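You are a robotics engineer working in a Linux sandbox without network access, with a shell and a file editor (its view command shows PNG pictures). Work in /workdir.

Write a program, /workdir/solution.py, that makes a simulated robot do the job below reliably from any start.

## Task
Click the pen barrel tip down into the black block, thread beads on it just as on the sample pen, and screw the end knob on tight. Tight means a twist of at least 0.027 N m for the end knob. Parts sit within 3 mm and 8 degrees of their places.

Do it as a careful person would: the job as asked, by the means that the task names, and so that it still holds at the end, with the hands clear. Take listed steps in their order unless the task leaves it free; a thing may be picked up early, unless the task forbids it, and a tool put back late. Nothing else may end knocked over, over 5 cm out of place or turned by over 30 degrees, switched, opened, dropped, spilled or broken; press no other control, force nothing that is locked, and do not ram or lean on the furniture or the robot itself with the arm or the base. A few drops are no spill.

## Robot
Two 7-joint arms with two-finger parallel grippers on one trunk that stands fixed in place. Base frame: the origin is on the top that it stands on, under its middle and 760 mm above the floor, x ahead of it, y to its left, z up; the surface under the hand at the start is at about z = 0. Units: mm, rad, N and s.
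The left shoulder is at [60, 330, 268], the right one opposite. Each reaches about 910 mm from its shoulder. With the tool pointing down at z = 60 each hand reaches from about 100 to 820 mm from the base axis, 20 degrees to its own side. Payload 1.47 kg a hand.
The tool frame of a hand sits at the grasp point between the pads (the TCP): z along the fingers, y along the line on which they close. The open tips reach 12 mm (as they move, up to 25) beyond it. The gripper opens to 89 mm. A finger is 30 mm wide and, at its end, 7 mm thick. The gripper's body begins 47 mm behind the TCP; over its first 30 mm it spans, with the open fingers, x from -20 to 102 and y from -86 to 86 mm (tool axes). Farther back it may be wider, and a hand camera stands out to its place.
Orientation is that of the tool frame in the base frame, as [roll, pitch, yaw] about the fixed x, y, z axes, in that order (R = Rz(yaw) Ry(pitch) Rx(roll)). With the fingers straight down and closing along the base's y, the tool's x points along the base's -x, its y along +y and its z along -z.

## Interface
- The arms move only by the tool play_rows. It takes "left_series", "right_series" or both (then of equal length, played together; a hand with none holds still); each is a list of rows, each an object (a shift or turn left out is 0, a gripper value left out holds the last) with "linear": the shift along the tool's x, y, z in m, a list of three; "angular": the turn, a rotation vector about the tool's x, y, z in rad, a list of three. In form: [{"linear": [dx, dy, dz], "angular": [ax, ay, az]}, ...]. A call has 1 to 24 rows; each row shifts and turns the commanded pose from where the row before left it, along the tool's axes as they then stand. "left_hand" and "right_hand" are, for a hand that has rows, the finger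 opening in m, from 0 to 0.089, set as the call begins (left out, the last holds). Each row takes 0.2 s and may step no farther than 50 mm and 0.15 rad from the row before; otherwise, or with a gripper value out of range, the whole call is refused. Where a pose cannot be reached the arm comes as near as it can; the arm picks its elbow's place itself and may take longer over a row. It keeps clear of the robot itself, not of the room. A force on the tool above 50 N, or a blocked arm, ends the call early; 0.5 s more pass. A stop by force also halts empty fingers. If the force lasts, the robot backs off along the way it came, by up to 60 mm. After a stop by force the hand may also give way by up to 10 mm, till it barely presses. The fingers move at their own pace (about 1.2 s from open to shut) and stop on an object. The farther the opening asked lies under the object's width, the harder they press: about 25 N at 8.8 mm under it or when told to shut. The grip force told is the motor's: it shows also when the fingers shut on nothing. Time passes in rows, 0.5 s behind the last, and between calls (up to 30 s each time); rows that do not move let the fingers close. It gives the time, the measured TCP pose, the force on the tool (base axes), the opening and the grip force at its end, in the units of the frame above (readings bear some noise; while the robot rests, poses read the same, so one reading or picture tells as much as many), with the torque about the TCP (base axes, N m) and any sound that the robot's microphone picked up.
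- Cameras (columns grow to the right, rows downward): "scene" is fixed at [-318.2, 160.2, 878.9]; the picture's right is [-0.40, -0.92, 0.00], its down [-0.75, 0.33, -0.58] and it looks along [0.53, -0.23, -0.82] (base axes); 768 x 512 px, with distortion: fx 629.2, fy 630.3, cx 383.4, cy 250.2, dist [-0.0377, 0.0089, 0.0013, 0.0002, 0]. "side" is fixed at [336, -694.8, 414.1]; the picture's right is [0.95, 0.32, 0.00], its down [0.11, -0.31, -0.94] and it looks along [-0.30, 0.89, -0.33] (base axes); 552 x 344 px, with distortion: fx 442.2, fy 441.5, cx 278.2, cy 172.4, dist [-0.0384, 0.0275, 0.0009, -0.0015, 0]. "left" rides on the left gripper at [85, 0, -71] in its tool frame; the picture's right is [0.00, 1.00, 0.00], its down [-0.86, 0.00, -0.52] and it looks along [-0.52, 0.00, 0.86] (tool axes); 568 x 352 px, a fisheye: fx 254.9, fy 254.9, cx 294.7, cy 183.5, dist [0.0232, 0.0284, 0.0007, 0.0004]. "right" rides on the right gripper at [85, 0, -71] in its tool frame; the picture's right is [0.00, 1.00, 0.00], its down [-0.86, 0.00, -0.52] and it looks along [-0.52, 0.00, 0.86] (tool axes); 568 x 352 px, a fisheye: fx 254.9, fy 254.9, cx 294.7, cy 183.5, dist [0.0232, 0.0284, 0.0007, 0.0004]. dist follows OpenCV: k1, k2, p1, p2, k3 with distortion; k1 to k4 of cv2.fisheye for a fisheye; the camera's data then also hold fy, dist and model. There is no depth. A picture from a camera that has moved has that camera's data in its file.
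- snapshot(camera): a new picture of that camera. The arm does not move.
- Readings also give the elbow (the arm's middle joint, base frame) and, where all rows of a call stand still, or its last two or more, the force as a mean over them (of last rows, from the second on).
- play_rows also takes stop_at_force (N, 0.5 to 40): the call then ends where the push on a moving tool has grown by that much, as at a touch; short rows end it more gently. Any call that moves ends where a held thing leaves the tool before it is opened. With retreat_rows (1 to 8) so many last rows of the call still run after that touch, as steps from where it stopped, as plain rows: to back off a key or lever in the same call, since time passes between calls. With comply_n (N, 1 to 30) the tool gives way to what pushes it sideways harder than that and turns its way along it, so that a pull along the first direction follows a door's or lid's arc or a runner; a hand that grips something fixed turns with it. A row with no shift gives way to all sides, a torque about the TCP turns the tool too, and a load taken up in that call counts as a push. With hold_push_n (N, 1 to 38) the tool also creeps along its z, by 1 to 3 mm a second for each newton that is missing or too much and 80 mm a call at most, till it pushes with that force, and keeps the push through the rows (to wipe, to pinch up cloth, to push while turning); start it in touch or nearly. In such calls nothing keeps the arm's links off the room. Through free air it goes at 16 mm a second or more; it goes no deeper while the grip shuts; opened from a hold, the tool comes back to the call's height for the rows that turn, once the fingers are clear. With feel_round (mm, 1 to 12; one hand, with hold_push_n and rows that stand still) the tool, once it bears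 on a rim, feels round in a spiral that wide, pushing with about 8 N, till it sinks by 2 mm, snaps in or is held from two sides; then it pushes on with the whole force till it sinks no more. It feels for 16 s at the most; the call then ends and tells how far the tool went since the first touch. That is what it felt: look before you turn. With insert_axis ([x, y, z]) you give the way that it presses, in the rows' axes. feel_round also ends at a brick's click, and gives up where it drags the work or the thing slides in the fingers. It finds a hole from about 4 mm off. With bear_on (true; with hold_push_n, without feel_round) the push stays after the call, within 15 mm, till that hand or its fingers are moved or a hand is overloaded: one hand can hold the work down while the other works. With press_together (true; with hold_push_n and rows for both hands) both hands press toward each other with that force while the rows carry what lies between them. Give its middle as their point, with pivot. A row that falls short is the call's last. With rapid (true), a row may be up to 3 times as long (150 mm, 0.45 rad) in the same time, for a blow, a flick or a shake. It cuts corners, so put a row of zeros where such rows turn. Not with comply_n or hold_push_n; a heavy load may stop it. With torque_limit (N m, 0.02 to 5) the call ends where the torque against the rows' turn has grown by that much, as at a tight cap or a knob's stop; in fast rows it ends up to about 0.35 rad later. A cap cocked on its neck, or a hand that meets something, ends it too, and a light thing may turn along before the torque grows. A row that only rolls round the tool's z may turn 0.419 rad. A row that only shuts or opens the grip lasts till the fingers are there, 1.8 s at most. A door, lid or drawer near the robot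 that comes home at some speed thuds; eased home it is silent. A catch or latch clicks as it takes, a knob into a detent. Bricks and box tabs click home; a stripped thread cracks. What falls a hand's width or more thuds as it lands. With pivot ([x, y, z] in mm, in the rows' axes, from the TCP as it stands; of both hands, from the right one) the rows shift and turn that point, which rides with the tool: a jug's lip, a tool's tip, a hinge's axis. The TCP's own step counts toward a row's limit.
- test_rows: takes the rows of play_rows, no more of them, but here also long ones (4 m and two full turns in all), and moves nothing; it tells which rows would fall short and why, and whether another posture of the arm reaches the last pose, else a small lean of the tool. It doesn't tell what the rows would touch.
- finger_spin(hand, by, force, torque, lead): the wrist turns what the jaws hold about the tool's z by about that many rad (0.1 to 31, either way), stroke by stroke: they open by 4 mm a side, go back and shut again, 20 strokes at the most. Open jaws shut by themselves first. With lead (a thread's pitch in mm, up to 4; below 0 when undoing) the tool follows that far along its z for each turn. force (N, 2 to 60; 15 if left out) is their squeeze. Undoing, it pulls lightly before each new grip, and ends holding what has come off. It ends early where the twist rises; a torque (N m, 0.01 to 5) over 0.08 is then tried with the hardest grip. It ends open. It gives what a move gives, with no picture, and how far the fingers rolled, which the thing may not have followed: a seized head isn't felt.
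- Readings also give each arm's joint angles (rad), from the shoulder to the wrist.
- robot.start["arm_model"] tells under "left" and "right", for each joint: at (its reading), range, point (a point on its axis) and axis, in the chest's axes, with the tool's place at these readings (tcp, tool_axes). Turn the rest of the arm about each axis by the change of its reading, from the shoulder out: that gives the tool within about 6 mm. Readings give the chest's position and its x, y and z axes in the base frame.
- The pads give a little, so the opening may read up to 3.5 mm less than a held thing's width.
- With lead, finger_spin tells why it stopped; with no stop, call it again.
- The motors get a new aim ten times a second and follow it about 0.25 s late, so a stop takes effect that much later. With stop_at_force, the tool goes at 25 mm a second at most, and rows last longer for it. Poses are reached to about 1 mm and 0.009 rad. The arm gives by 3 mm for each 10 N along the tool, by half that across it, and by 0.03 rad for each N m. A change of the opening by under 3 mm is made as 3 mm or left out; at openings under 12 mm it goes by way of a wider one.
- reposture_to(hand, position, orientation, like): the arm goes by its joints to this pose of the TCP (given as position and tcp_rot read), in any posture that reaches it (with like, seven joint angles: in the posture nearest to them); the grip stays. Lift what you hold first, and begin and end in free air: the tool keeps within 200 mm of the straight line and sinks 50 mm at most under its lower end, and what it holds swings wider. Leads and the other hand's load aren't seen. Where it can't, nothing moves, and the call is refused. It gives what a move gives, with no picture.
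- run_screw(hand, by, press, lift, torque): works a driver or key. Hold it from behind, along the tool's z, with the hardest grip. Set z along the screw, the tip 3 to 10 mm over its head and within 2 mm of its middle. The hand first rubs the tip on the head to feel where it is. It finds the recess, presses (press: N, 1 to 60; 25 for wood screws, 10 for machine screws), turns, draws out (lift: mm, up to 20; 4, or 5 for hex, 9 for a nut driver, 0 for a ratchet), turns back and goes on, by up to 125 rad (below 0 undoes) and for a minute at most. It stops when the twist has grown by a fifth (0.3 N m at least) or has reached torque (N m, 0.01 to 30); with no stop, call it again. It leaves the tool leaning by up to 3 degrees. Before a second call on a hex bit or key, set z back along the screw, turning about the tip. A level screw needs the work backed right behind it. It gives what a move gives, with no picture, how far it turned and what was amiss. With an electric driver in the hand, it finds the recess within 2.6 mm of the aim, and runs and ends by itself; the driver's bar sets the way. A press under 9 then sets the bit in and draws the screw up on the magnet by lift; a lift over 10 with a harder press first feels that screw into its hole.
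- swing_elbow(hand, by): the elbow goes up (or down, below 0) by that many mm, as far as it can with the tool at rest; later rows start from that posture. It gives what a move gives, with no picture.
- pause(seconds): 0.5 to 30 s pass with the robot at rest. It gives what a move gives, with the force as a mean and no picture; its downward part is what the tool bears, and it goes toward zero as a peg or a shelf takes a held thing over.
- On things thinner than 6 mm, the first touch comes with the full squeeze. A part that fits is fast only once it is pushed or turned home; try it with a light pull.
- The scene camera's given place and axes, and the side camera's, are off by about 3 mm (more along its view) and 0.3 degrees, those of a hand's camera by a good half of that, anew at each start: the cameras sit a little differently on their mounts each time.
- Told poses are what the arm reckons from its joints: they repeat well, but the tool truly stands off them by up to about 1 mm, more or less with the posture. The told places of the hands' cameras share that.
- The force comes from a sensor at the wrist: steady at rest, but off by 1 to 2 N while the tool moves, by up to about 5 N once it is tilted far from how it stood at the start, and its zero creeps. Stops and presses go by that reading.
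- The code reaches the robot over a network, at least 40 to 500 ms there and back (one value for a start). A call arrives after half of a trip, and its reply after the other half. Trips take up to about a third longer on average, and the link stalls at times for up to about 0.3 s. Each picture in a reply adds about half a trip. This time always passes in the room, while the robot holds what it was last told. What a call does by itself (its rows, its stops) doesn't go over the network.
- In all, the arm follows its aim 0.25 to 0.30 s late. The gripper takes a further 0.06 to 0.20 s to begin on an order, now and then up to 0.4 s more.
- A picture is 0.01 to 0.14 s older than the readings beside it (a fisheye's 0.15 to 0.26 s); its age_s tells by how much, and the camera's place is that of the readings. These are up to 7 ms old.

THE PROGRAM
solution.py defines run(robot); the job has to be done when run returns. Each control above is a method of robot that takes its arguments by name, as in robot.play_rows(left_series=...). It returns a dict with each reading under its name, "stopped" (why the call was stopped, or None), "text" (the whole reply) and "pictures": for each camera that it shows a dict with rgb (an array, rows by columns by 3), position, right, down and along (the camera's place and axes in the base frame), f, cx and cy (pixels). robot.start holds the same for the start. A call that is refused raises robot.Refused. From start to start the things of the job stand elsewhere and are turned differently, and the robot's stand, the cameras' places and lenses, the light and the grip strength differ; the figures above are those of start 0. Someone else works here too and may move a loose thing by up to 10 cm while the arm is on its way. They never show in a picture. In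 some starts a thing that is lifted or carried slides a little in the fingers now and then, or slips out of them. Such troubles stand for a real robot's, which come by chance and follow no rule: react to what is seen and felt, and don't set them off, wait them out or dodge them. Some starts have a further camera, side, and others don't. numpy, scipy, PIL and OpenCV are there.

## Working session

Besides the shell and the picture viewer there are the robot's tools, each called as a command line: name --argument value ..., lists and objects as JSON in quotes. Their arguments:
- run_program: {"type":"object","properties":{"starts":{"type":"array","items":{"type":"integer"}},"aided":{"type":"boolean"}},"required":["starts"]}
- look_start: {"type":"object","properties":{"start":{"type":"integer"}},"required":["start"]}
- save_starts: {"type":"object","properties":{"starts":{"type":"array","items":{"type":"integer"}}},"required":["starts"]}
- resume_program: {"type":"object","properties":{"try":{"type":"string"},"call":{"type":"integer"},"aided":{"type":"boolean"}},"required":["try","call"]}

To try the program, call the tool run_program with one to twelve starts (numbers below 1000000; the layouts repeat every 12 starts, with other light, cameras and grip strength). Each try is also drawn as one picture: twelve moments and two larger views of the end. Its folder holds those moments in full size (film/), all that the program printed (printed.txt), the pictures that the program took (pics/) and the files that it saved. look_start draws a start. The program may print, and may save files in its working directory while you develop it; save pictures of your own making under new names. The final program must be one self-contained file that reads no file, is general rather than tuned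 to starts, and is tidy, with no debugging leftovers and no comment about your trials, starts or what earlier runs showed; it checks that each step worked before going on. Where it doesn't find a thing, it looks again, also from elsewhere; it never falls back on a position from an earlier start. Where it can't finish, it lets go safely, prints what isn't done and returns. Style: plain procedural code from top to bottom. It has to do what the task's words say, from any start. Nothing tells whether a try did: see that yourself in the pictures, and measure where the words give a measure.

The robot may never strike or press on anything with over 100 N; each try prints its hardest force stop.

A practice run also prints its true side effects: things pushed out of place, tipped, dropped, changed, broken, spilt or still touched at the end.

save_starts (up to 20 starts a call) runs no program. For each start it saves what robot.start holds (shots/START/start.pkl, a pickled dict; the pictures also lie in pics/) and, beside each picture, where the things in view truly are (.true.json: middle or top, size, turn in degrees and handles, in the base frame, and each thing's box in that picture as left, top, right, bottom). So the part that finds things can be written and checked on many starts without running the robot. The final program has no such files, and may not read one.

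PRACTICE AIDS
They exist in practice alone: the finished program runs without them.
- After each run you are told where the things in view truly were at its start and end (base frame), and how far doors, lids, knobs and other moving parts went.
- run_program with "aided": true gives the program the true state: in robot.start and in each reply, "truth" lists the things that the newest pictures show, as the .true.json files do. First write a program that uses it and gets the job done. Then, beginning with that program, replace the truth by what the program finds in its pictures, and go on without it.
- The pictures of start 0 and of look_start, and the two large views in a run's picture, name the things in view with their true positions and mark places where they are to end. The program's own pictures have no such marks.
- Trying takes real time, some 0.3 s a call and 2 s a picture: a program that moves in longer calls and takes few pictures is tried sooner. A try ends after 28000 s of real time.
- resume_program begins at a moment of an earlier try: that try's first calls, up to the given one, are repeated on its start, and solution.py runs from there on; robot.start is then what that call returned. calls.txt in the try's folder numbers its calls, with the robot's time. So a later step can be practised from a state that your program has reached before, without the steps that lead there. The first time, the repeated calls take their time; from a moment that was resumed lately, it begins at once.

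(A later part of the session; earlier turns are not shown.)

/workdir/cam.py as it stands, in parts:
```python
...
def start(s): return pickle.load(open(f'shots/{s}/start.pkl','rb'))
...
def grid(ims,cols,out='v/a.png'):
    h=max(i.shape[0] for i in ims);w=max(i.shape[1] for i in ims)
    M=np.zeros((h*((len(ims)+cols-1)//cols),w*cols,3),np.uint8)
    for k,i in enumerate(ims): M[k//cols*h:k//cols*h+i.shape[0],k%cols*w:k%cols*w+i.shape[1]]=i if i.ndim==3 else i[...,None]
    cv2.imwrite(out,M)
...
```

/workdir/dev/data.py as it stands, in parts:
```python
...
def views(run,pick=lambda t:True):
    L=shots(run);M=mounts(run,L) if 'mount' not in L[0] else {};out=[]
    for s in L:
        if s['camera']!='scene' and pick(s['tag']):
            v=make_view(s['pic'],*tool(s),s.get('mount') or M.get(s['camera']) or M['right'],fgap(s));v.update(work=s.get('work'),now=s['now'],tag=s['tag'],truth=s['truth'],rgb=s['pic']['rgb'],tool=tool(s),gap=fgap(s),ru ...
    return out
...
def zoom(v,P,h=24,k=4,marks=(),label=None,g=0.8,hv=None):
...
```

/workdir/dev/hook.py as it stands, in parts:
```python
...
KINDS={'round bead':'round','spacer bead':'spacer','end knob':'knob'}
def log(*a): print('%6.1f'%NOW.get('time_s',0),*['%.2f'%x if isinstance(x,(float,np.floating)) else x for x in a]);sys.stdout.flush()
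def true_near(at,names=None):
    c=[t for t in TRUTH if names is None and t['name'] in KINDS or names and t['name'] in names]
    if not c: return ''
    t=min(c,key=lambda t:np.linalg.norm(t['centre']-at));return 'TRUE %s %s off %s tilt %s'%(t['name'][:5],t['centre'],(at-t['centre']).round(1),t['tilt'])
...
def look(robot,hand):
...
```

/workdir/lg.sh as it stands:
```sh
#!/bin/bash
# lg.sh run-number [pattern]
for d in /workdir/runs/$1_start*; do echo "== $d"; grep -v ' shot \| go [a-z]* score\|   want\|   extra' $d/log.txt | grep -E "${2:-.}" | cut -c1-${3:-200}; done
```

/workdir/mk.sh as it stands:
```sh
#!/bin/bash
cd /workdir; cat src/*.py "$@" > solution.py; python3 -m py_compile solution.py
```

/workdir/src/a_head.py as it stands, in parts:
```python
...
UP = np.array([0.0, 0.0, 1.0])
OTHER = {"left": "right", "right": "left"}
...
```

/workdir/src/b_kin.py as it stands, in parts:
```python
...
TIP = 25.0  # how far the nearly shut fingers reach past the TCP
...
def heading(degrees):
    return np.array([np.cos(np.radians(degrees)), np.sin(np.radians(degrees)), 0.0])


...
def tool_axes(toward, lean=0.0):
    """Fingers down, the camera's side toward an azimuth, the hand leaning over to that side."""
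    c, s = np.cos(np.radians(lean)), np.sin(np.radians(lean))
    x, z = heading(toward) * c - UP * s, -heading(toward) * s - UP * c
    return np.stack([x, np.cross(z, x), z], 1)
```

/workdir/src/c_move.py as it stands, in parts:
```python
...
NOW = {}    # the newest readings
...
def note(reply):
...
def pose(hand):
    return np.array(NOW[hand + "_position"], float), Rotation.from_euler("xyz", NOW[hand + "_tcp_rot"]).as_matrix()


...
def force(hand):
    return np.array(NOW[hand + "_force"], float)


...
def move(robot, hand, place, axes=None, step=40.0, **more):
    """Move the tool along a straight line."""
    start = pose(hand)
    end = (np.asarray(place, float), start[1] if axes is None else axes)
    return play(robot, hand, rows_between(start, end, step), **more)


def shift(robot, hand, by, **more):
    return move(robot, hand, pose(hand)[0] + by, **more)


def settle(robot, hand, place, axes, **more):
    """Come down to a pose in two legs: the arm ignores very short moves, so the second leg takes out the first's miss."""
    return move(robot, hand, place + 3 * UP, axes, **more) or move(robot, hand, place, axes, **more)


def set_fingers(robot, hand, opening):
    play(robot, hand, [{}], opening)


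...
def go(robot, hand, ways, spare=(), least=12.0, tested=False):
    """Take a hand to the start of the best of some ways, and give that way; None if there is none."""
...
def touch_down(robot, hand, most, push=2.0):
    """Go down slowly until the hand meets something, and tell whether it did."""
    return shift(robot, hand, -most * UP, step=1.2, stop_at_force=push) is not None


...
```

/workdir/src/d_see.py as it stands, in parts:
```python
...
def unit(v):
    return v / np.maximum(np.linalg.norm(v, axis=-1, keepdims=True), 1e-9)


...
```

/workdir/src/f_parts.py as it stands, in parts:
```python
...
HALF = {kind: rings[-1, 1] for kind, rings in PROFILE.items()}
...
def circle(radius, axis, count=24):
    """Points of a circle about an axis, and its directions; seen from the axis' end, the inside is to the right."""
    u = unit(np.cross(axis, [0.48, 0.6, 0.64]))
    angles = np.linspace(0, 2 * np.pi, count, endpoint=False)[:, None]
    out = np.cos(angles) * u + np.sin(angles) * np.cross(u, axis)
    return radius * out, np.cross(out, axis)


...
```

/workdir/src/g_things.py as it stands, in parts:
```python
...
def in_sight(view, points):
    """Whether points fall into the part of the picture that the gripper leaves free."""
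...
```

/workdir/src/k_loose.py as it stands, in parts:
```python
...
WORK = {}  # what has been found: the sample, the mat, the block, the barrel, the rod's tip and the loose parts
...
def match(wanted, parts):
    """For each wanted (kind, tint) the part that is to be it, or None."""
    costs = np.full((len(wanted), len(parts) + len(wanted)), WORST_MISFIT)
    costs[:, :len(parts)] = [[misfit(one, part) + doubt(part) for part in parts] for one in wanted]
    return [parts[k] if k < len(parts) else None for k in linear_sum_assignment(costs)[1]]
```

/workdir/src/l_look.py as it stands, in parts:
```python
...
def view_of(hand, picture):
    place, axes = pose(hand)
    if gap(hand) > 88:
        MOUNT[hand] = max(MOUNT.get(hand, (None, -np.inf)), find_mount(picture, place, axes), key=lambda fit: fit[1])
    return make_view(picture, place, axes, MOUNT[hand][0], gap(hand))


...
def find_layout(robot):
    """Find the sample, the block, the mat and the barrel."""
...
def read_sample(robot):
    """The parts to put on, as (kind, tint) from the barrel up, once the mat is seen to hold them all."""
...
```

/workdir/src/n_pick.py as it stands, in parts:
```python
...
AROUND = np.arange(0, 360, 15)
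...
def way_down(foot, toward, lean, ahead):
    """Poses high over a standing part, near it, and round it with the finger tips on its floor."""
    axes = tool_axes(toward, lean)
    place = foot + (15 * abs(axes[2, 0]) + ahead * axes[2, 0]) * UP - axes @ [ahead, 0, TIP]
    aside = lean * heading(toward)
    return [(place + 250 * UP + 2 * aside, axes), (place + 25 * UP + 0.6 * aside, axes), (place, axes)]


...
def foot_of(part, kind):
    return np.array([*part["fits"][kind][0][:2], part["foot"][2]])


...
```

```bash
cd /workdir && grep -v ' go right' runs/031_start156/log.txt | cut -c1-420 | awk 'NR<=3{print;next}{print substr($0,8,110)}' | head -140
```

```text
right hand would fall short: row 18, 19, 20, 21, 22, 23 (row 18: the arm would meet the robot's body; short by 8.0 mm and 0.0 rad; no clear posture reaches the last pose from here)
right hand would fall short: row 1, 2, 3, 4, 5, 6, 7, 8, 9, 10, 11, 12, 13, 14, 15, 16, 17, 18, 19, 20, 21, 22, 23 (row 1: the arm would meet the robot's body; short by 20.0 mm and 0.0 rad; no clear posture reaches the last pose from here)
  11.6 lean28 0 12 ?? right hand would fall short: row 1, 2, 3, 4, 5, 6, 7, 8, 9, 10, 11, 12, 13, 14, 15, 16, 17, 18, 19, 20, 21, 22, 23 (row 1: the arm would meet the robot's body; short by 20.0 mm and 0.0 rad; no clear p
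and would fall short: row 17, 18, 19, 20, 21, 22, 23 (row 17: the arm would meet the robot's body; short by 9.
lean28 gap 0 z 25 d 82.00 e robot's body | trunk 9.7 ball 22 z 34 | other 35.8 ball 10
lean28 gap 0 z 50 d 83.50 e robot's body | trunk 14.3 ball 22 z 59 | other 36.8 ball 10
lean28 gap 0 z 90 d 72.00 e robot's body | trunk 7.8 ball 22 z 99 | other 28.0 ball 10
lean28 gap 0 z 130 d 72.00 e robot's body | trunk 12.8 ball 22 z 139 | other 17.8 ball 10
lean28 23 12 ?? right hand would fall short: row 1, 2, 3, 4, 5, 6, 7, 8, 9, 10, 11, 12, 13, 14, 15, 16, 17, 18
lean28 23 25 ?? right hand would fall short: row 1, 2, 3, 4, 5, 6, 7, 8, 9, 10, 11, 12, 13, 14, 15, 16, 17, 18
lean28 gap 23 z 50 d 83.50 e robot's body | trunk 16.2 ball 22 z 59 | other 36.8 ball 10
lean28 gap 23 z 90 d 72.50 e robot's body | trunk 10.4 ball 22 z 99 | other 28.5 ball 10
lean28 gap 23 z 130 d 72.50 e robot's body | trunk 15.3 ball 22 z 139 | other 18.2 ball 10
no way lean45
tight 15.08 5
l28+30 0 12 ?? right hand would fall short: row 1, 2, 3, 4, 5, 6, 7, 8, 9, 10, 11, 12, 13, 14, 15, 16, 17, 18,
l28+30 gap 0 z 25 d 82.00 e robot's body | trunk 8.9 ball 32 z 34 | other 33.8 ball 10
l28+30 gap 0 z 50 d 82.50 e robot's body | trunk 12.5 ball 32 z 59 | other 33.8 ball 10
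l28+30 gap 0 z 90 d 72.50 e robot's body | trunk 7.5 ball 32 z 99 | other 23.8 ball 4
l28+30 gap 0 z 130 d 74.50  the other arm | trunk 14.5 ball 32 z 139 | other 14.0 ball 6
l28+30 23 12 ?? right hand would fall short: row 1, 2, 3, 4, 5, 6, 7, 8, 9, 10, 11, 12, 13, 14, 15, 16, 17, 18
l28+30 gap 23 z 25 d 90.00 e robot's body | trunk 12.2 ball 32 z 34 | other 41.7 ball 10
l28+30 gap 23 z 50 d 92.00 e robot's body | trunk 17.3 ball 32 z 59 | other 43.3 ball 10
l28+30 gap 23 z 90 d 81.00 e robot's body | trunk 11.3 ball 32 z 99 | other 31.4 ball 4
l28+30 gap 23 z 130 d 80.50 e robot's body | trunk 15.8 ball 32 z 139 | other 19.5 ball 6
tight 16.33 5
neg55 0 12 ?? right hand would fall short: row 1, 2, 3, 4, 5, 6, 7, 8, 9, 10, 11, 12, 13, 14, 15, 16, 17, 18, 
neg55 gap 0 z 25 d 78.00 e robot's body | trunk 10.8 ball 24 z 36 | other 44.1 ball 12
neg55 gap 0 z 50 d 78.00 e robot's body | trunk 13.9 ball 24 z 61 | other 47.4 ball 12
neg55 gap 0 z 90 d 69.00 e robot's body | trunk 9.9 ball 24 z 101 | other 34.7 ball 12
neg55 gap 0 z 130 d 67.50 e robot's body | trunk 13.4 ball 24 z 141 | other 18.2 ball 24
neg55 23 12 ?? right hand would fall short: row 1, 2, 3, 4, 5, 6, 7, 8, 9, 10, 11, 12, 13, 14, 15, 16, 17, 18,
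neg55 gap 23 z 25 d 79.50 e robot's body | trunk 14.4 ball 24 z 37 | other 45.6 ball 12
neg55 gap 23 z 50 d 79.50 e robot's body | trunk 17.5 ball 24 z 62 | other 48.8 ball 12
neg55 gap 23 z 90 d 70.00 e robot's body | trunk 13.1 ball 24 z 102 | other 35.6 ball 12
neg55 gap 23 z 130 d 69.00 e robot's body | trunk 17.1 ball 24 z 142 | other 21.7 ball 24
tight 16.03 5
neg45 0 12 ?? right hand would fall short: row 1, 2, 3, 4, 5, 6, 7, 8, 9, 10, 11, 12, 13, 14, 15, 16, 17, 18, 
neg45 gap 0 z 25 d 81.50 e robot's body | trunk 12.3 ball 24 z 36 | other 23.7 ball 12
neg45 gap 0 z 50 d 81.50 e robot's body | trunk 15.4 ball 24 z 61 | other 28.7 ball 12
neg45 0 90 ?? right hand would fall short: row 1, 2, 3, 4, 5, 6, 7, 8, 9, 10, 11, 12, 13, 14, 15, 16, 17, 18, 
neg45 gap 0 z 130 d 74.00  the other arm | trunk 17.9 ball 24 z 141 | other 7.2 ball 12
neg45 23 12 ?? right hand would fall short: row 1, 2, 3, 4, 5, 6, 7, 8, 9, 10, 11, 12, 13, 14, 15, 16, 17, 18,
neg45 gap 23 z 25 d 83.00 e robot's body | trunk 15.8 ball 24 z 36 | other 25.2 ball 12
neg45 gap 23 z 50 d 83.00 e robot's body | trunk 18.9 ball 24 z 61 | other 30.1 ball 12
neg45 23 90 ?? right hand would fall short: row 1, 2, 3, 4, 5, 6, 7, 8, 9, 10, 11, 12, 13, 14, 15, 16, 17, 18,
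neg45 gap 23 z 130 d 74.00  the other arm | trunk 20.0 ball 24 z 141 | other 7.2 ball 12
tight 16.65 5
neg55+40 gap 0 z 12 d 131.00 e robot's body | trunk -30.5 ball -6 z 110 | other 91.4 ball 12
neg55+40 gap 0 z 25 d 121.00 e robot's body | trunk -31.5 ball -6 z 124 | other 81.2 ball 12
neg55+40 gap 0 z 50 d 98.50 e robot's body | trunk -55.2 ball -6 z 152 | other 61.9 ball 12
neg55+40 gap 0 z 90 d 70.00 e robot's body | trunk -39.7 ball -7 z 188 | other 33.7 ball 12
neg55+40 gap 0 z 130 d 68.50 e robot's body | trunk -33.0 ball -7 z 232 | other 17.6 ball 34
neg55+40 23 12 ?? every row is in reach
neg55+40 gap 23 z 25 d 121.00 e robot's body | trunk -31.6 ball -6 z 124 | other 81.2 ball 12
neg55+40 gap 23 z 50 d 98.00 e robot's body | trunk -55.6 ball -6 z 152 | other 61.4 ball 12
neg55+40 gap 23 z 90 d 75.00 e robot's body | trunk -42.3 ball -7 z 187 | other 37.0 ball 34
neg55+40 gap 23 z 130 d 75.00 e robot's body | trunk -37.1 ball -7 z 231 | other 17.9 ball 34
tight 16.78 5
up back gap 0 z 12 d 115.50 e robot's body | trunk 5.8 ball 10 z 125 | other 12.4 ball 11
up back gap 0 z 25 d 115.50 e robot's body | trunk 7.4 ball 10 z 138 | other 10.6 ball 11
up back gap 0 z 50 d 121.00  the other arm | trunk 15.9 ball 10 z 163 | other 16.2 ball 10
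up back gap 0 z 90 d 121.00  the other arm | trunk 39.0 ball 10 z 203 | other 19.5 ball 10
up back gap 0 z 130 d 127.00  the other arm | trunk 63.9 ball 32 z 134 | other 13.3 ball 11
up back gap 23 z 12 d 115.50 e robot's body | trunk 5.8 ball 10 z 125 | other 12.4 ball 11
up back gap 23 z 25 d 115.50 e robot's body | trunk 7.4 ball 10 z 138 | other 10.6 ball 11
up back gap 23 z 50 d 121.00  the other arm | trunk 15.9 ball 10 z 163 | other 16.2 ball 10
up back gap 23 z 90 d 121.00  the other arm | trunk 39.0 ball 10 z 203 | other 19.5 ball 10
up back gap 23 z 130 d 127.00  the other arm | trunk 65.0 ball 32 z 135 | other 13.3 ball 11
up side gap 0 z 12 d 123.50 e robot's body | trunk 10.1 ball 25 z 79 | other 26.3 ball 2
up side gap 0 z 25 d 123.00 e robot's body | trunk 11.2 ball 25 z 92 | other 25.5 ball 2
up side gap 0 z 50 d 113.00 e robot's body | trunk 4.3 ball 25 z 117 | other 11.0 ball 2
up side gap 0 z 90 d 120.00  the other arm | trunk 16.1 ball 25 z 157 | other 11.3 ball 2
up side gap 0 z 130 d 120.00  the other arm | trunk 39.9 ball 25 z 197 | other 14.0 ball 4
up side gap 23 z 12 d 135.00 e robot's body | trunk 14.7 ball 25 z 79 | other 37.6 ball 2
up side gap 23 z 25 d 131.00 e robot's body | trunk 12.3 ball 25 z 92 | other 33.5 ball 2
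up side gap 23 z 50 d 124.00 e robot's body | trunk 8.4 ball 25 z 117 | other 20.4 ball 2
up side gap 23 z 90 d 123.50 e robot's body | trunk 12.7 ball 25 z 157 | other 13.6 ball 25
up side gap 23 z 130 d 129.00  the other arm | trunk 41.0 ball 25 z 197 | other 22.7 ball 4
no way up cam
tight 12.84 5
roll40 gap 0 z 12 d 70.50 e robot's body | trunk 3.8 ball 33 z 17 | other 44.9 ball 25
roll40 gap 0 z 25 d 75.00 e robot's body | trunk 9.9 ball 33 z 30 | other 40.9 ball 25
roll40 gap 0 z 50 d 75.00 e robot's body | trunk 13.1 ball 33 z 55 | other 30.5 ball 25
roll40 gap 0 z 90 d 69.00 e robot's body | trunk 12.0 ball 33 z 95 | other 22.4 ball 25
roll40 gap 0 z 130 d 64.00 e robot's body | trunk 12.0 ball 33 z 135 | other 19.3 ball 33
roll40 gap 23 z 12 d 85.00 e robot's body | trunk 11.0 ball 33 z 25 | other 49.6 ball 25
roll40 gap 23 z 25 d 85.50 e robot's body | trunk 13.1 ball 33 z 38 | other 43.2 ball 25
roll40 gap 23 z 50 d 85.50 e robot's body | trunk 16.3 ball 33 z 63 | other 34.4 ball 25
roll40 gap 23 z 90 d 74.00 e robot's body | trunk 9.7 ball 33 z 103 | other 22.7 ball 26
roll40 gap 23 z 130 d 74.00 e robot's body | trunk 14.7 ball 33 z 143 | other 18.8 ball 33
tight 11.86 5
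roll-40 0 12 ?? right hand would fall short: row 1, 2, 3, 4, 5, 6, 7, 8, 9, 10, 11, 12, 13, 14, 15, 16, 17, 18
roll-40 gap 0 z 25 d 74.00 e robot's body | trunk 8.9 ball 23 z 30 | other 40.0 ball 15
roll-40 gap 0 z 50 d 74.50 e robot's body | trunk 12.5 ball 23 z 55 | other 30.0 ball 15
roll-40 gap 0 z 90 d 69.00 e robot's body | trunk 12.0 ball 23 z 95 | other 22.4 ball 15
roll-40 gap 0 z 130 d 63.50 e robot's body | trunk 11.4 ball 23 z 135 | other 18.8 ball 23
roll-40 gap 23 z 12 d 84.00 e robot's body | trunk 10.0 ball 23 z 25 | other 48.7 ball 15
roll-40 gap 23 z 25 d 84.00 e robot's body | trunk 11.6 ball 23 z 38 | other 41.9 ball 15
roll-40 gap 23 z 50 d 84.50 e robot's body | trunk 15.2 ball 23 z 63 | other 33.4 ball 15
roll-40 gap 23 z 90 d 73.50 e robot's body | trunk 9.2 ball 23 z 103 | other 22.2 ball 16
roll-40 gap 23 z 130 d 73.50 e robot's body | trunk 14.2 ball 23 z 143 | other 18.3 ball 23
tight 12.31 5
roll25 gap 0 z 12 d 89.00 e robot's body | trunk 10.4 ball 25 z 94 | other 43.4 ball 25
roll25 gap 0 z 25 d 79.50 e robot's body | trunk 2.5 ball 25 z 107 | other 27.8 ball 25
roll25 gap 0 z 50 d 79.50 e robot's body | trunk 5.6 ball 25 z 132 | other 14.7 ball 25
roll25 gap 0 z 90 d 80.50 e robot's body | trunk 16.0 ball 25 z 172 | other 12.0 ball 25
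roll25 gap 0 z 130 d 83.00  the other arm | trunk 29.5 ball 33 z 135 | other 16.5 ball 25
roll25 gap 23 z 12 d 92.00 e robot's body | trunk 7.5 ball 25 z 97 | other 39.1 ball 25
roll25 gap 23 z 25 d 89.50 e robot's body | trunk 6.7 ball 25 z 110 | other 29.0 ball 25
roll25 gap 23 z 50 d 89.50 e robot's body | trunk 9.8 ball 25 z 135 | other 17.2 ball 25
roll25 23 90 ?? right hand would fall short: row 1, 2, 3, 4, 5, 6, 7, 8, 9, 10, 11, 12, 13, 14, 15, 16, 17, 18
roll25 gap 23 z 130 d 89.50  the other arm | trunk 26.7 ball 33 z 141 | other 17.0 ball 25
tight 15.32 5
l12 gap 0 z 12 d 92.00 e robot's body | trunk 7.4 ball 10 z 131 | other 15.5 ball 11
l12 gap 0 z 25 d 92.00 e robot's body | trunk 9.0 ball 10 z 144 | other 12.7 ball 10
l12 gap 0 z 50 d 93.00 e robot's body | trunk 14.2 ball 10 z 169 | other 13.1 ball 10
l12 gap 0 z 90 d 96.00  the other arm | trunk 29.4 ball 32 z 96 | other 18.7 ball 10
l12 gap 0 z 130 d 100.00  the other arm | trunk 38.3 ball 32 z 136 | other 12.6 ball 10
l12 gap 23 z 12 d 92.00 e robot's body | trunk 7.4 ball 10 z 131 | other 15.5 ball 11
l12 gap 23 z 25 d 92.00 e robot's body | trunk 9.0 ball 10 z 144 | other 12.7 ball 10
l12 gap 23 z 50 d 93.00 e robot's body | trunk 14.2 ball 10 z 169 | other 13.1 ball 10
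l12 gap 23 z 90 d 96.00  the other arm | trunk 30.8 ball 32 z 97 | other 18.7 ball 10
l12 gap 23 z 130 d 100.00  the other arm | trunk 39.7 ball 32 z 137 | other 12.6 ball 10
```

```bash
cd /workdir && cat > dev/s4.py <<'E'
def rake_ways(top,roll,lean,length=25):
    ways=[]
    for toward in AROUND:
      for sign in (1,-1):
        axes=tool_axes(toward+90*sign,lean)@Rotation.from_euler('x',roll,degrees=True).as_matrix()
        if axes[:,2]@heading(toward)>0: axes=tool_axes(toward+90*sign,lean)@Rotation.from_euler('x',-roll,degrees=True).as_matrix()
        low=np.array([-15*np.sign(np.round(axes[2,0],3)),-7.3*np.sign(axes[2,1]),TIP])
        place=top-axes@low;out=heading(toward)
        ways.append([(place+250*UP+70*out,axes),(place+25*UP+20*out,axes),(place,axes),(place+length*out,axes)])
    return ways
def trial(robot):
    note(robot.start)
    for hand in OTHER: view_of(hand, robot.start["pictures"][hand])
    find_layout(robot);wanted=read_sample(robot)
    B=np.array([60,330,0.])
    parts=sorted([p for p in match(wanted,WORK['parts'])],key=lambda p:np.linalg.norm(p['foot']-B))
    kinds={id(p):w[0] for w,p in zip(wanted,match(wanted,WORK['parts']))}
    set_fingers(robot,'right',0)
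    variant=int(abs(NOW['right_position'][0])*10)%1
    for k,part in enumerate(parts[:6]):
        kind=kinds[id(part)];foot=foot_of(part,kind)
        roll,lean=(36,0) if VAR[0]==0 else (34,18)
        top=foot+2*HALF[kind]*UP
        ways=rake_ways(top,roll,lean,15 if k>1 else 22)
        away=unit((foot-B)*[1,1,0])
        ways=[w for w in ways if unit(w[3][0]-w[2][0])@away>0.7]
        way=go(robot,'right',ways,least=8,tested=True)
        if not way: log('no way',kind,foot);continue
        move(robot,'right',*way[1]);look(robot,'right');log('before',kind,true_near(top),'dir',unit(way[3][0]-way[2][0]))
        settle(robot,'right',way[2][0]+5*UP,way[2][1]);f0=force('right')
        t=touch_down(robot,'right',9,3);log('touch',t,pose('right')[0]-way[2][0],force('right')-f0)
        for _ in range(3):
            st=shift(robot,'right',(way[3][0]-way[2][0])/3,step=2);log(' drag',st,pose('right')[0]-way[2][0],force('right')-f0)
        shift(robot,'right',25*UP);look(robot,'right');log('after',true_near(top+way[3][0]-way[2][0]))
        move(robot,'right',*way[0])
    mat=WORK['mat'];spot=mat[:3]+[0,-20,0]
    spot=max((mat[:3]+[dx,dy,0] for dx in range(-30,31,5) for dy in range(-50,-9,5)),key=lambda s:min(np.linalg.norm((s-t['centre'])[:2]) for t in TRUTH if t['name'] in KINDS))
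    way=go(robot,'right',[way_down(spot,t,0,0) for t in AROUND])
    move(robot,'right',*way[1]);move(robot,'right',way[2][0]+4*UP);f0=force('right');touch_down(robot,'right',10,6);log('mat touch',force('right')-f0)
    for _ in range(2): shift(robot,'right',[0,-4,0],step=1);log(' drag',force('right')-f0)
    move(robot,'right',*way[0]);look(robot,'right');log(true_near(mat[:3],['bead board']))
VAR=[0]
_t=trial
def trial(robot):
    VAR[0]=int('side' in robot.start['pictures']) if 0 else int(abs(np.array(robot.start['pictures']['scene']['rgb']).sum())%2)
    log('variant',VAR[0]);_t(robot)
E
./mk.sh dev/hook.py dev/s4.py
```

```text
(no output)
```

run_program --starts '[156,162,168,174]' --aided true

```text
start 156: the program ran to its end; ended at 206 s after 161 calls; force stops 0; side effects: none; picture: runs/032_start156/film.png
truly, at the start (base frame, mm): steel pen block middle [164.0, 2.0, 24.0], turned -104.0 degrees; round bead middle [79.0, 159.0, 12.0], turned -94.0 degrees; spacer bead middle [42.0, 246.0, 9.0], turned -94.0 degrees; round bead middle [125.0, 198.0, 12.0], turned -94.0 degrees; spacer bead middle [33.0, 121.0, 9.0], turned -94.0 degrees; round bead middle [85.0, 243.0, 12.0], turned -94.0 degrees; spacer bead middle [122.0, 156.0, 9.0], turned -94.0 degrees; round bead middle [39.0, 204.0, 12.0], turned -94.0 degrees; spacer bead middle [76.0, 118.0, 9.0], turned -94.0 degrees; round bead middle [118.0, 114.0, 12.0], turned -94.0 degrees; pen barrel middle [93.0, -114.0, 20.0], turned -144.0 degrees; end knob middle [82.0, 201.0, 13.0], turned -94.0 degrees; beaded pen middle [481.0, 70.0, 13.0], turned -108.0 degrees; gem painting kit middle [417.0, 11.0, 10.0], turned -90.0 degrees; satin pouch middle [461.0, 30.0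, 2.0], turned -90.0 degrees; mesh gift bag middle [499.0, 43.0, 1.0], turned -90.0 degrees
truly, at the end (base frame, mm): steel pen block middle [164.0, 2.0, 24.0], turned -104.0 degrees; round bead middle [79.0, 159.0, 12.0], turned -94.0 degrees; spacer bead middle [42.0, 246.0, 9.0], turned -94.0 degrees; round bead middle [124.0, 193.0, 12.0], turned -94.0 degrees; spacer bead middle [33.0, 121.0, 9.0], turned -94.0 degrees; round bead middle [91.0, 222.0, 12.0], turned -94.0 degrees; spacer bead middle [122.0, 156.0, 9.0], turned -94.0 degrees; round bead middle [41.0, 201.0, 12.0], turned -94.0 degrees; spacer bead middle [76.0, 117.0, 9.0], turned -94.0 degrees; round bead middle [118.0, 114.0, 12.0], turned -94.0 degrees; pen barrel middle [93.0, -114.0, 20.0], turned -144.0 degrees; end knob middle [82.0, 201.0, 13.0], turned -94.0 degrees; sample pen middle [202.0, 140.0, 100.0], turned -90.0 degrees; bead board middle [80.0, 180.0, 3.0], turned -94.0 degrees; sample stand middle [203.0, 140.0, 24.0], turned -90.0 degrees; rubber stamp middle [480.0, 550.0, 39.0], turned -80.0 degrees
truly, parts that move: flamingo pencil pouch flap turns from 0 (shut) to 40 (open) degrees: -0 at the start, -0 to -0 on the way, -0 at the end; flamingo pencil pouch zip slider slides from 0 (shut) to 209 (open) mm: 0 at the start, 0 to 0 on the way, 0 at the end

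start 162: the program ran to its end; ended at 220 s after 137 calls; force stops 0; side effects: none; picture: runs/032_start162/film.png
truly, at the start (base frame, mm): steel pen block middle [108.0, 11.0, 24.0], turned -89.0 degrees; round bead middle [55.0, 155.0, 12.0], turned -101.0 degrees; spacer bead middle [29.0, 245.0, 9.0], turned -101.0 degrees; round bead middle [105.0, 187.0, 12.0], turned -101.0 degrees; spacer bead middle [4.0, 122.0, 9.0], turned -101.0 degrees; round bead middle [71.0, 237.0, 12.0], turned -101.0 degrees; spacer bead middle [97.0, 146.0, 9.0], turned -101.0 degrees; round bead middle [21.0, 204.0, 12.0], turned -101.0 degrees; spacer bead middle [47.0, 113.0, 9.0], turned -101.0 degrees; round bead middle [89.0, 105.0, 12.0], turned -101.0 degrees; pen barrel middle [142.0, -113.0, 20.0], turned 155.0 degrees; end knob middle [63.0, 196.0, 13.0], turned -101.0 degrees; beaded pen middle [481.0, 70.0, 13.0], turned -108.0 degrees; flamingo pencil pouch zip slider middle [396.0, 169.0, 25.0], slid to 0.0 (shut 0.0, open 209.0); wrapped leopard purse middle [402.0, 138.0, 12.0], turned -90.0 degrees; satin pouch middle [461.0, 30.0, 2.0], turned -90.0 degrees
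truly, at the end (base frame, mm): steel pen block middle [108.0, 11.0, 24.0], turned -89.0 degrees; round bead middle [55.0, 155.0, 12.0], turned -101.0 degrees; spacer bead middle [29.0, 245.0, 9.0], turned -102.0 degrees; round bead middle [105.0, 180.0, 12.0], turned -101.0 degrees; spacer bead middle [4.0, 122.0, 9.0], turned -101.0 degrees; round bead middle [71.0, 235.0, 12.0], turned -102.0 degrees; spacer bead middle [97.0, 146.0, 9.0], turned -101.0 degrees; round bead middle [21.0, 204.0, 12.0], turned -101.0 degrees; spacer bead middle [47.0, 113.0, 9.0], turned -101.0 degrees; round bead middle [89.0, 105.0, 12.0], turned -101.0 degrees; pen barrel middle [142.0, -113.0, 20.0], turned 155.0 degrees; end knob middle [64.0, 195.0, 13.0], turned -102.0 degrees; sample pen middle [202.0, 140.0, 100.0], turned -90.0 degrees; bead board middle [59.0, 175.0, 3.0], turned -101.0 degrees; rubber stamp middle [480.0, 550.0, 39.0], turned -80.0 degrees; sample stand middle [203.0, 140.0, 24.0], turned -90.0 degrees
truly, parts that move: flamingo pencil pouch zip slider slides from 0 (shut) to 209 (open) mm: 0 at the start, 0 to 0 on the way, 0 at the end; flamingo pencil pouch flap turns from 0 (shut) to 40 (open) degrees: -0 at the start, -0 to -0 on the way, -0 at the end

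start 168: the program ran to its end; ended at 190 s after 139 calls; force stops 0; side effects: none; picture: runs/032_start168/film.png
truly, at the start (base frame, mm): steel pen block middle [164.0, 2.0, 24.0], turned -104.0 degrees; round bead middle [79.0, 159.0, 12.0], turned -94.0 degrees; spacer bead middle [42.0, 246.0, 9.0], turned -94.0 degrees; round bead middle [125.0, 198.0, 12.0], turned -94.0 degrees; spacer bead middle [33.0, 121.0, 9.0], turned -94.0 degrees; round bead middle [85.0, 243.0, 12.0], turned -94.0 degrees; spacer bead middle [122.0, 156.0, 9.0], turned -94.0 degrees; round bead middle [39.0, 204.0, 12.0], turned -94.0 degrees; spacer bead middle [76.0, 118.0, 9.0], turned -94.0 degrees; round bead middle [118.0, 114.0, 12.0], turned -94.0 degrees; pen barrel middle [93.0, -114.0, 20.0], turned -144.0 degrees; end knob middle [82.0, 201.0, 13.0], turned -94.0 degrees; sample pen middle [202.0, 140.0, 100.0], turned -90.0 degrees; gem painting kit middle [417.0, 11.0, 10.0], turned -90.0 degrees; flamingo pencil pouch flap middle [340.0, 72.0, 13.0], turned to -0.0 degrees (shut 0.0, open 40.0); beaded pen middle [481.0, 70.0, 13.0], turned -108.0 degrees
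truly, at the end (base frame, mm): steel pen block middle [164.0, 2.0, 24.0], turned -104.0 degrees; round bead middle [79.0, 159.0, 12.0], turned -94.0 degrees; spacer bead middle [42.0, 228.0, 9.0], turned -95.0 degrees; round bead middle [123.0, 193.0, 12.0], turned -94.0 degrees; spacer bead middle [33.0, 121.0, 9.0], turned -94.0 degrees; round bead middle [85.0, 239.0, 11.0], turned -94.0 degrees; spacer bead middle [122.0, 156.0, 9.0], turned -94.0 degrees; round bead middle [40.0, 198.0, 12.0], turned -94.0 degrees; spacer bead middle [76.0, 118.0, 9.0], turned -94.0 degrees; round bead middle [118.0, 114.0, 12.0], turned -94.0 degrees; pen barrel middle [93.0, -114.0, 20.0], turned -144.0 degrees; end knob middle [82.0, 201.0, 13.0], turned -94.0 degrees; sample pen middle [202.0, 140.0, 100.0], turned -90.0 degrees; bead board middle [80.0, 180.0, 3.0], turned -94.0 degrees; sample stand middle [203.0, 140.0, 24.0], turned -90.0 degrees; rubber stamp middle [480.0, 550.0, 39.0], turned -80.0 degrees
truly, parts that move: flamingo pencil pouch flap turns from 0 (shut) to 40 (open) degrees: -0 at the start, -0 to -0 on the way, -0 at the end; flamingo pencil pouch zip slider slides from 0 (shut) to 209 (open) mm: 0 at the start, 0 to 0 on the way, 0 at the end

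start 174: the program ran to its end; ended at 156 s after 122 calls; force stops 0; side effects: none; picture: runs/032_start174/film.png
truly, at the start (base frame, mm): steel pen block middle [108.0, 11.0, 24.0], turned -89.0 degrees; round bead middle [55.0, 155.0, 12.0], turned -101.0 degrees; spacer bead middle [29.0, 245.0, 9.0], turned -101.0 degrees; round bead middle [105.0, 187.0, 12.0], turned -101.0 degrees; spacer bead middle [4.0, 122.0, 9.0], turned -101.0 degrees; round bead middle [71.0, 237.0, 12.0], turned -101.0 degrees; spacer bead middle [97.0, 146.0, 9.0], turned -101.0 degrees; round bead middle [21.0, 204.0, 12.0], turned -101.0 degrees; spacer bead middle [47.0, 113.0, 9.0], turned -101.0 degrees; round bead middle [89.0, 105.0, 12.0], turned -101.0 degrees; pen barrel middle [142.0, -113.0, 20.0], turned 155.0 degrees; end knob middle [63.0, 196.0, 13.0], turned -101.0 degrees; beaded pen middle [481.0, 70.0, 13.0], turned -108.0 degrees; gem painting kit middle [417.0, 11.0, 10.0], turned -90.0 degrees; satin pouch middle [461.0, 30.0, 2.0], turned -90.0 degrees; mesh gift bag middle [499.0, 43.0, 1.0], turned -90.0 degrees
truly, at the end (base frame, mm): steel pen block middle [108.0, 11.0, 24.0], turned -89.0 degrees; round bead middle [55.0, 155.0, 12.0], turned -101.0 degrees; spacer bead middle [29.0, 245.0, 9.0], turned -101.0 degrees; round bead middle [106.0, 174.0, 12.0], turned -101.0 degrees; spacer bead middle [4.0, 122.0, 9.0], turned -101.0 degrees; round bead middle [71.0, 232.0, 12.0], turned -102.0 degrees; spacer bead middle [97.0, 146.0, 9.0], turned -101.0 degrees; round bead middle [21.0, 204.0, 12.0], turned -101.0 degrees; spacer bead middle [47.0, 113.0, 9.0], turned -101.0 degrees; round bead middle [89.0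, 105.0, 12.0], turned -101.0 degrees; pen barrel middle [142.0, -113.0, 20.0], turned 155.0 degrees; end knob middle [63.0, 196.0, 13.0], turned -101.0 degrees; sample pen middle [202.0, 140.0, 100.0], turned -90.0 degrees; bead board middle [59.0, 175.0, 3.0], turned -101.0 degrees; rubber stamp middle [480.0, 550.0, 39.0], turned -80.0 degrees; sample stand middle [203.0, 140.0, 24.0], turned -90.0 degrees
truly, parts that move: flamingo pencil pouch flap turns from 0 (shut) to 40 (open) degrees: -0 at the start, -0 to -0 on the way, -0 at the end; flamingo pencil pouch zip slider slides from 0 (shut) to 209 (open) mm: 0 at the start, 0 to 0 on the way, 0 at the end
```

```bash
cd /workdir && ./lg.sh 032 'variant|before|touch|drag|after|no way|unreach|CRASH|board' 130 | awk '/drag/{n++; if(n%3)next}1' | cut -c8-
```

```text
kdir/runs/032_start156
variant 0
before spacer TRUE space [42.0, 246.0, 9.0] off [-0.6  0.   2.5] tilt 0 dir [-0. -1.  0.]
touch True [ 0.52 -0.12 -2.02] [ 0.1 -0.1  0.7]
 drag None [  1.22 -22.62  -1.62] [0.1 0.1 0. ]
after TRUE round [39.0, 204.0, 12.0] off [ 2.4 20.  -0.5] tilt 0
before round TRUE round [85.0, 243.0, 12.0] off [-0.4 -0.7  5. ] tilt 0 dir [ 0.26 -0.97  0.  ]
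touch False [-0.7  -0.5  -2.12] [-0.6  1.2  2.4]
 drag None [  5.2  -20.7   -2.22] [-0.8  1.7  3.7]
after TRUE round [91.0, 222.0, 12.0] off [-0.7 -1.   5. ] tilt 0
before round TRUE round [39.0, 204.0, 12.0] off [-1.  0.  5.] tilt 0 dir [ 0.5  -0.87  0.  ]
touch True [ 0.13 -0.31 -1.92] [ 0.1 -0.4  0.8]
 drag None [  7.33 -13.21  -2.02] [ 0.   0.  -0.2]
after TRUE round [41.0, 201.0, 12.0] off [  4.5 -10.    5. ] tilt 0
before knob TRUE end k [82.0, 201.0, 13.0] off [-0.5 -0.4  6. ] tilt 0 dir [ 0.26 -0.97  0.  ]
touch True [ 0.58 -0.08 -2.22] [-0.1 -0.2  0.5]
 drag None [  4.18 -15.68  -1.92] [-0.1  0.1 -0.2]
after TRUE end k [82.0, 201.0, 13.0] off [  3.4 -14.9   6. ] tilt 0
before round TRUE round [125.0, 198.0, 12.0] off [-1.  -0.7  5. ] tilt 0 dir [-0.26 -0.97  0.  ]
touch True [-0.26  0.65 -2.62] [ 0.1 -0.1  0.3]
 drag None [ -3.46 -14.25  -1.52] [ 0.   0.  -0.5]
after TRUE round [124.0, 193.0, 12.0] off [ -3.8 -10.2   5. ] tilt 0
no way round [ 77.84 159.04   6.  ]
mat touch [-0.1 -0.6  0.9]
kdir/runs/032_start162
variant 0
before spacer TRUE space [29.0, 245.0, 9.0] off [-0.3  0.4  2.5] tilt 0 dir [-0. -1.  0.]
touch True [-0.25 -0.4  -1.92] [ 0.4 -0.3  0.5]
 drag None [-0.55 -8.5  -2.02] [ 0.2 -0.2  0. ]
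after TRUE round [21.0, 204.0, 12.0] off [ 7.7 19.4 -0.5] tilt 0
before round TRUE round [71.0, 237.0, 12.0] off [-0.2 -0.   5. ] tilt 0 dir [ 0. -1.  0.]
touch True [ 0.06  0.01 -1.92] [-0.6  0.2  0.3]
 drag None [-0.14 -7.79 -1.92] [-0.3  0.5  0.9]
after TRUE round [71.0, 235.0, 12.0] off [ -0.2 -20.    5. ] tilt 0
no way round [ 20.33 204.17   6.  ]
before knob TRUE end k [63.0, 196.0, 13.0] off [-0.2  0.   6. ] tilt 0 dir [ 0.5  -0.87  0.  ]
touch True [-0.34  0.31 -1.62] [-0.1  0.2  0. ]
 drag None [ 1.96 -4.69 -1.62] [-0.2 -0.7  0.6]
after TRUE end k [64.0, 195.0, 13.0] off [  6.3 -12.    6. ] tilt 0
before round TRUE round [105.0, 187.0, 12.0] off [-0.1  0.3  5. ] tilt 0 dir [ 0. -1.  0.]
touch True [-0.15 -0.05 -1.92] [0.4 0.1 0.1]
 drag None [-0.65 -5.75 -1.82] [ 0.1 -0.3  0.2]
after TRUE round [105.0, 180.0, 12.0] off [-0.1 -7.7  5. ] tilt 0
no way round [ 54.27 154.66   6.  ]
mat touch [-0.4 -0.1  0.9]
 drag [-0.6  0.5  0.2]
kdir/runs/032_start168
variant 0
before spacer TRUE space [42.0, 246.0, 9.0] off [-0.7  1.6  2.5] tilt 0 dir [-0. -1.  0.]
touch False [-0.25  0.07 -1.72] [-0.2  0.   2.3]
 drag None [ -0.45 -14.83  -1.92] [-0.6  0.9  3.1]
after TRUE space [42.0, 228.0, 9.0] off [-0.7 -2.4  2.5] tilt 0
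before round TRUE round [85.0, 243.0, 12.0] off [-0.   1.1  5. ] tilt 0 dir [ 0.26 -0.97  0.  ]
touch True [ 0.24  0.46 -1.82] [ 0.  -0.3  0.7]
 drag None [  3.34 -14.64  -1.82] [0.5 0.7 0.5]
after TRUE round [85.0, 239.0, 11.0] off [  5.7 -16.1   6. ] tilt 0
before round TRUE round [39.0, 204.0, 12.0] off [-0.4  1.9  5. ] tilt 0 dir [ 0.5  -0.87  0.  ]
touch True [ 0.14  0.96 -1.92] [-0.4 -0.2  0.6]
 drag None [ 5.14 -8.54 -1.62] [-0.3  0.2  0.2]
after TRUE round [40.0, 198.0, 12.0] off [ 6.1 -5.1  5. ] tilt 0
before knob TRUE end k [82.0, 201.0, 13.0] off [0.1 1.5 6. ] tilt 0 dir [ 0.26 -0.97  0.  ]
touch True [ 0.56  0.09 -1.52] [ 0.1 -0.5  0.6]
 drag None [  3.06 -10.61  -2.02] [ 0.1 -0.1  0.2]
after TRUE end k [82.0, 201.0, 13.0] off [  4. -13.   6.] tilt 0
before round TRUE round [125.0, 198.0, 12.0] off [-0.6  1.3  5. ] tilt 0 dir [-0.26 -0.97  0.  ]
touch True [ 0.08 -0.28 -2.02] [ 0.3 -0.2  0.2]
 drag None [ -3.02 -10.38  -2.12] [ 0.3 -0.1 -0.5]
after TRUE round [123.0, 193.0, 12.0] off [-2.5 -8.2  5. ] tilt 0
no way round [ 77.27 160.74   6.  ]
mat touch [ 0.1 -0.4  0.8]
 drag [ 0.2 -0.1  0.5]
kdir/runs/032_start174
variant 0
before spacer TRUE space [29.0, 245.0, 9.0] off [0.2 1.  2.5] tilt 0 dir [-0. -1.  0.]
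touch True [ 0.26 -1.33 -1.72] [0.  0.1 0.7]
 drag None [  0.46 -22.13  -1.82] [0.  0.1 0.4]
after TRUE space [29.0, 245.0, 9.0] off [  0.2 -21.    2.5] tilt 0
before round TRUE round [71.0, 237.0, 12.0] off [0.3 0.7 5. ] tilt 0 dir [ 0. -1.  0.]
touch True [ 0.56 -0.23 -1.82] [-0.4  0.1  0.1]
 drag None [ -0.04 -22.63  -1.92] [-0.1  0.  -0.1]
after TRUE round [71.0, 232.0, 12.0] off [  0.3 -16.3   5. ] tilt 0
no way round [ 20.93 204.8    6.  ]
before knob TRUE end k [63.0, 196.0, 13.0] off [0.2 0.4 6. ] tilt 0 dir [ 0.5  -0.87  0.  ]
touch True [ 1.37  0.02 -1.82] [-0.2 -0.2  0.5]
 drag None [  8.47 -13.18  -1.72] [-0.3 -0.1 -0.2]
after TRUE end k [63.0, 196.0, 13.0] off [  7.7 -12.6   6. ] tilt 0
before round TRUE round [105.0, 187.0, 12.0] off [0.3 1.2 5. ] tilt 0 dir [ 0. -1.  0.]
touch False [-0.43  0.42 -1.72] [ 0.1 -0.6  3.2]
 drag None [  0.37 -13.08  -1.92] [0.1 1.7 3.7]
after TRUE round [106.0, 174.0, 12.0] off [-0.7 -0.8  5. ] tilt 0
no way round [ 55.13 155.16   6.  ]
mat touch [0.  0.  0.3]
```

```bash
cd /workdir && cat > v/t2.py <<'E'
exec(open('/workdir/dev/data.py').read())
V=views('030_start156',lambda t:t=='survey');print(len(V))
spots=[(188,106,5),(234,121,5),(26,255,12),(13.7,192,12),(47,-155,5),(-72,-15,5),(228,157,53),(96,-119,5),(135,-54,5),(146,54,3)]
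ims=[]
for s in spots:
    S=[v for v in V[40:] if in_sight(v,np.array(s,float)) and np.linalg.norm(v['eye']-s)<290]
    S=sorted(S,key=lambda v:np.linalg.norm(v['eye']-s))
    for v in (S[::max(len(S)//3,1)]+S+V)[:3]: ims.append(zoom(v,s,30,3.3,marks=[np.array(s)+circle(8,UP,16)[0]],label=s))
grid(ims,6)
E
python3 v/t2.py
```

```text
154
```

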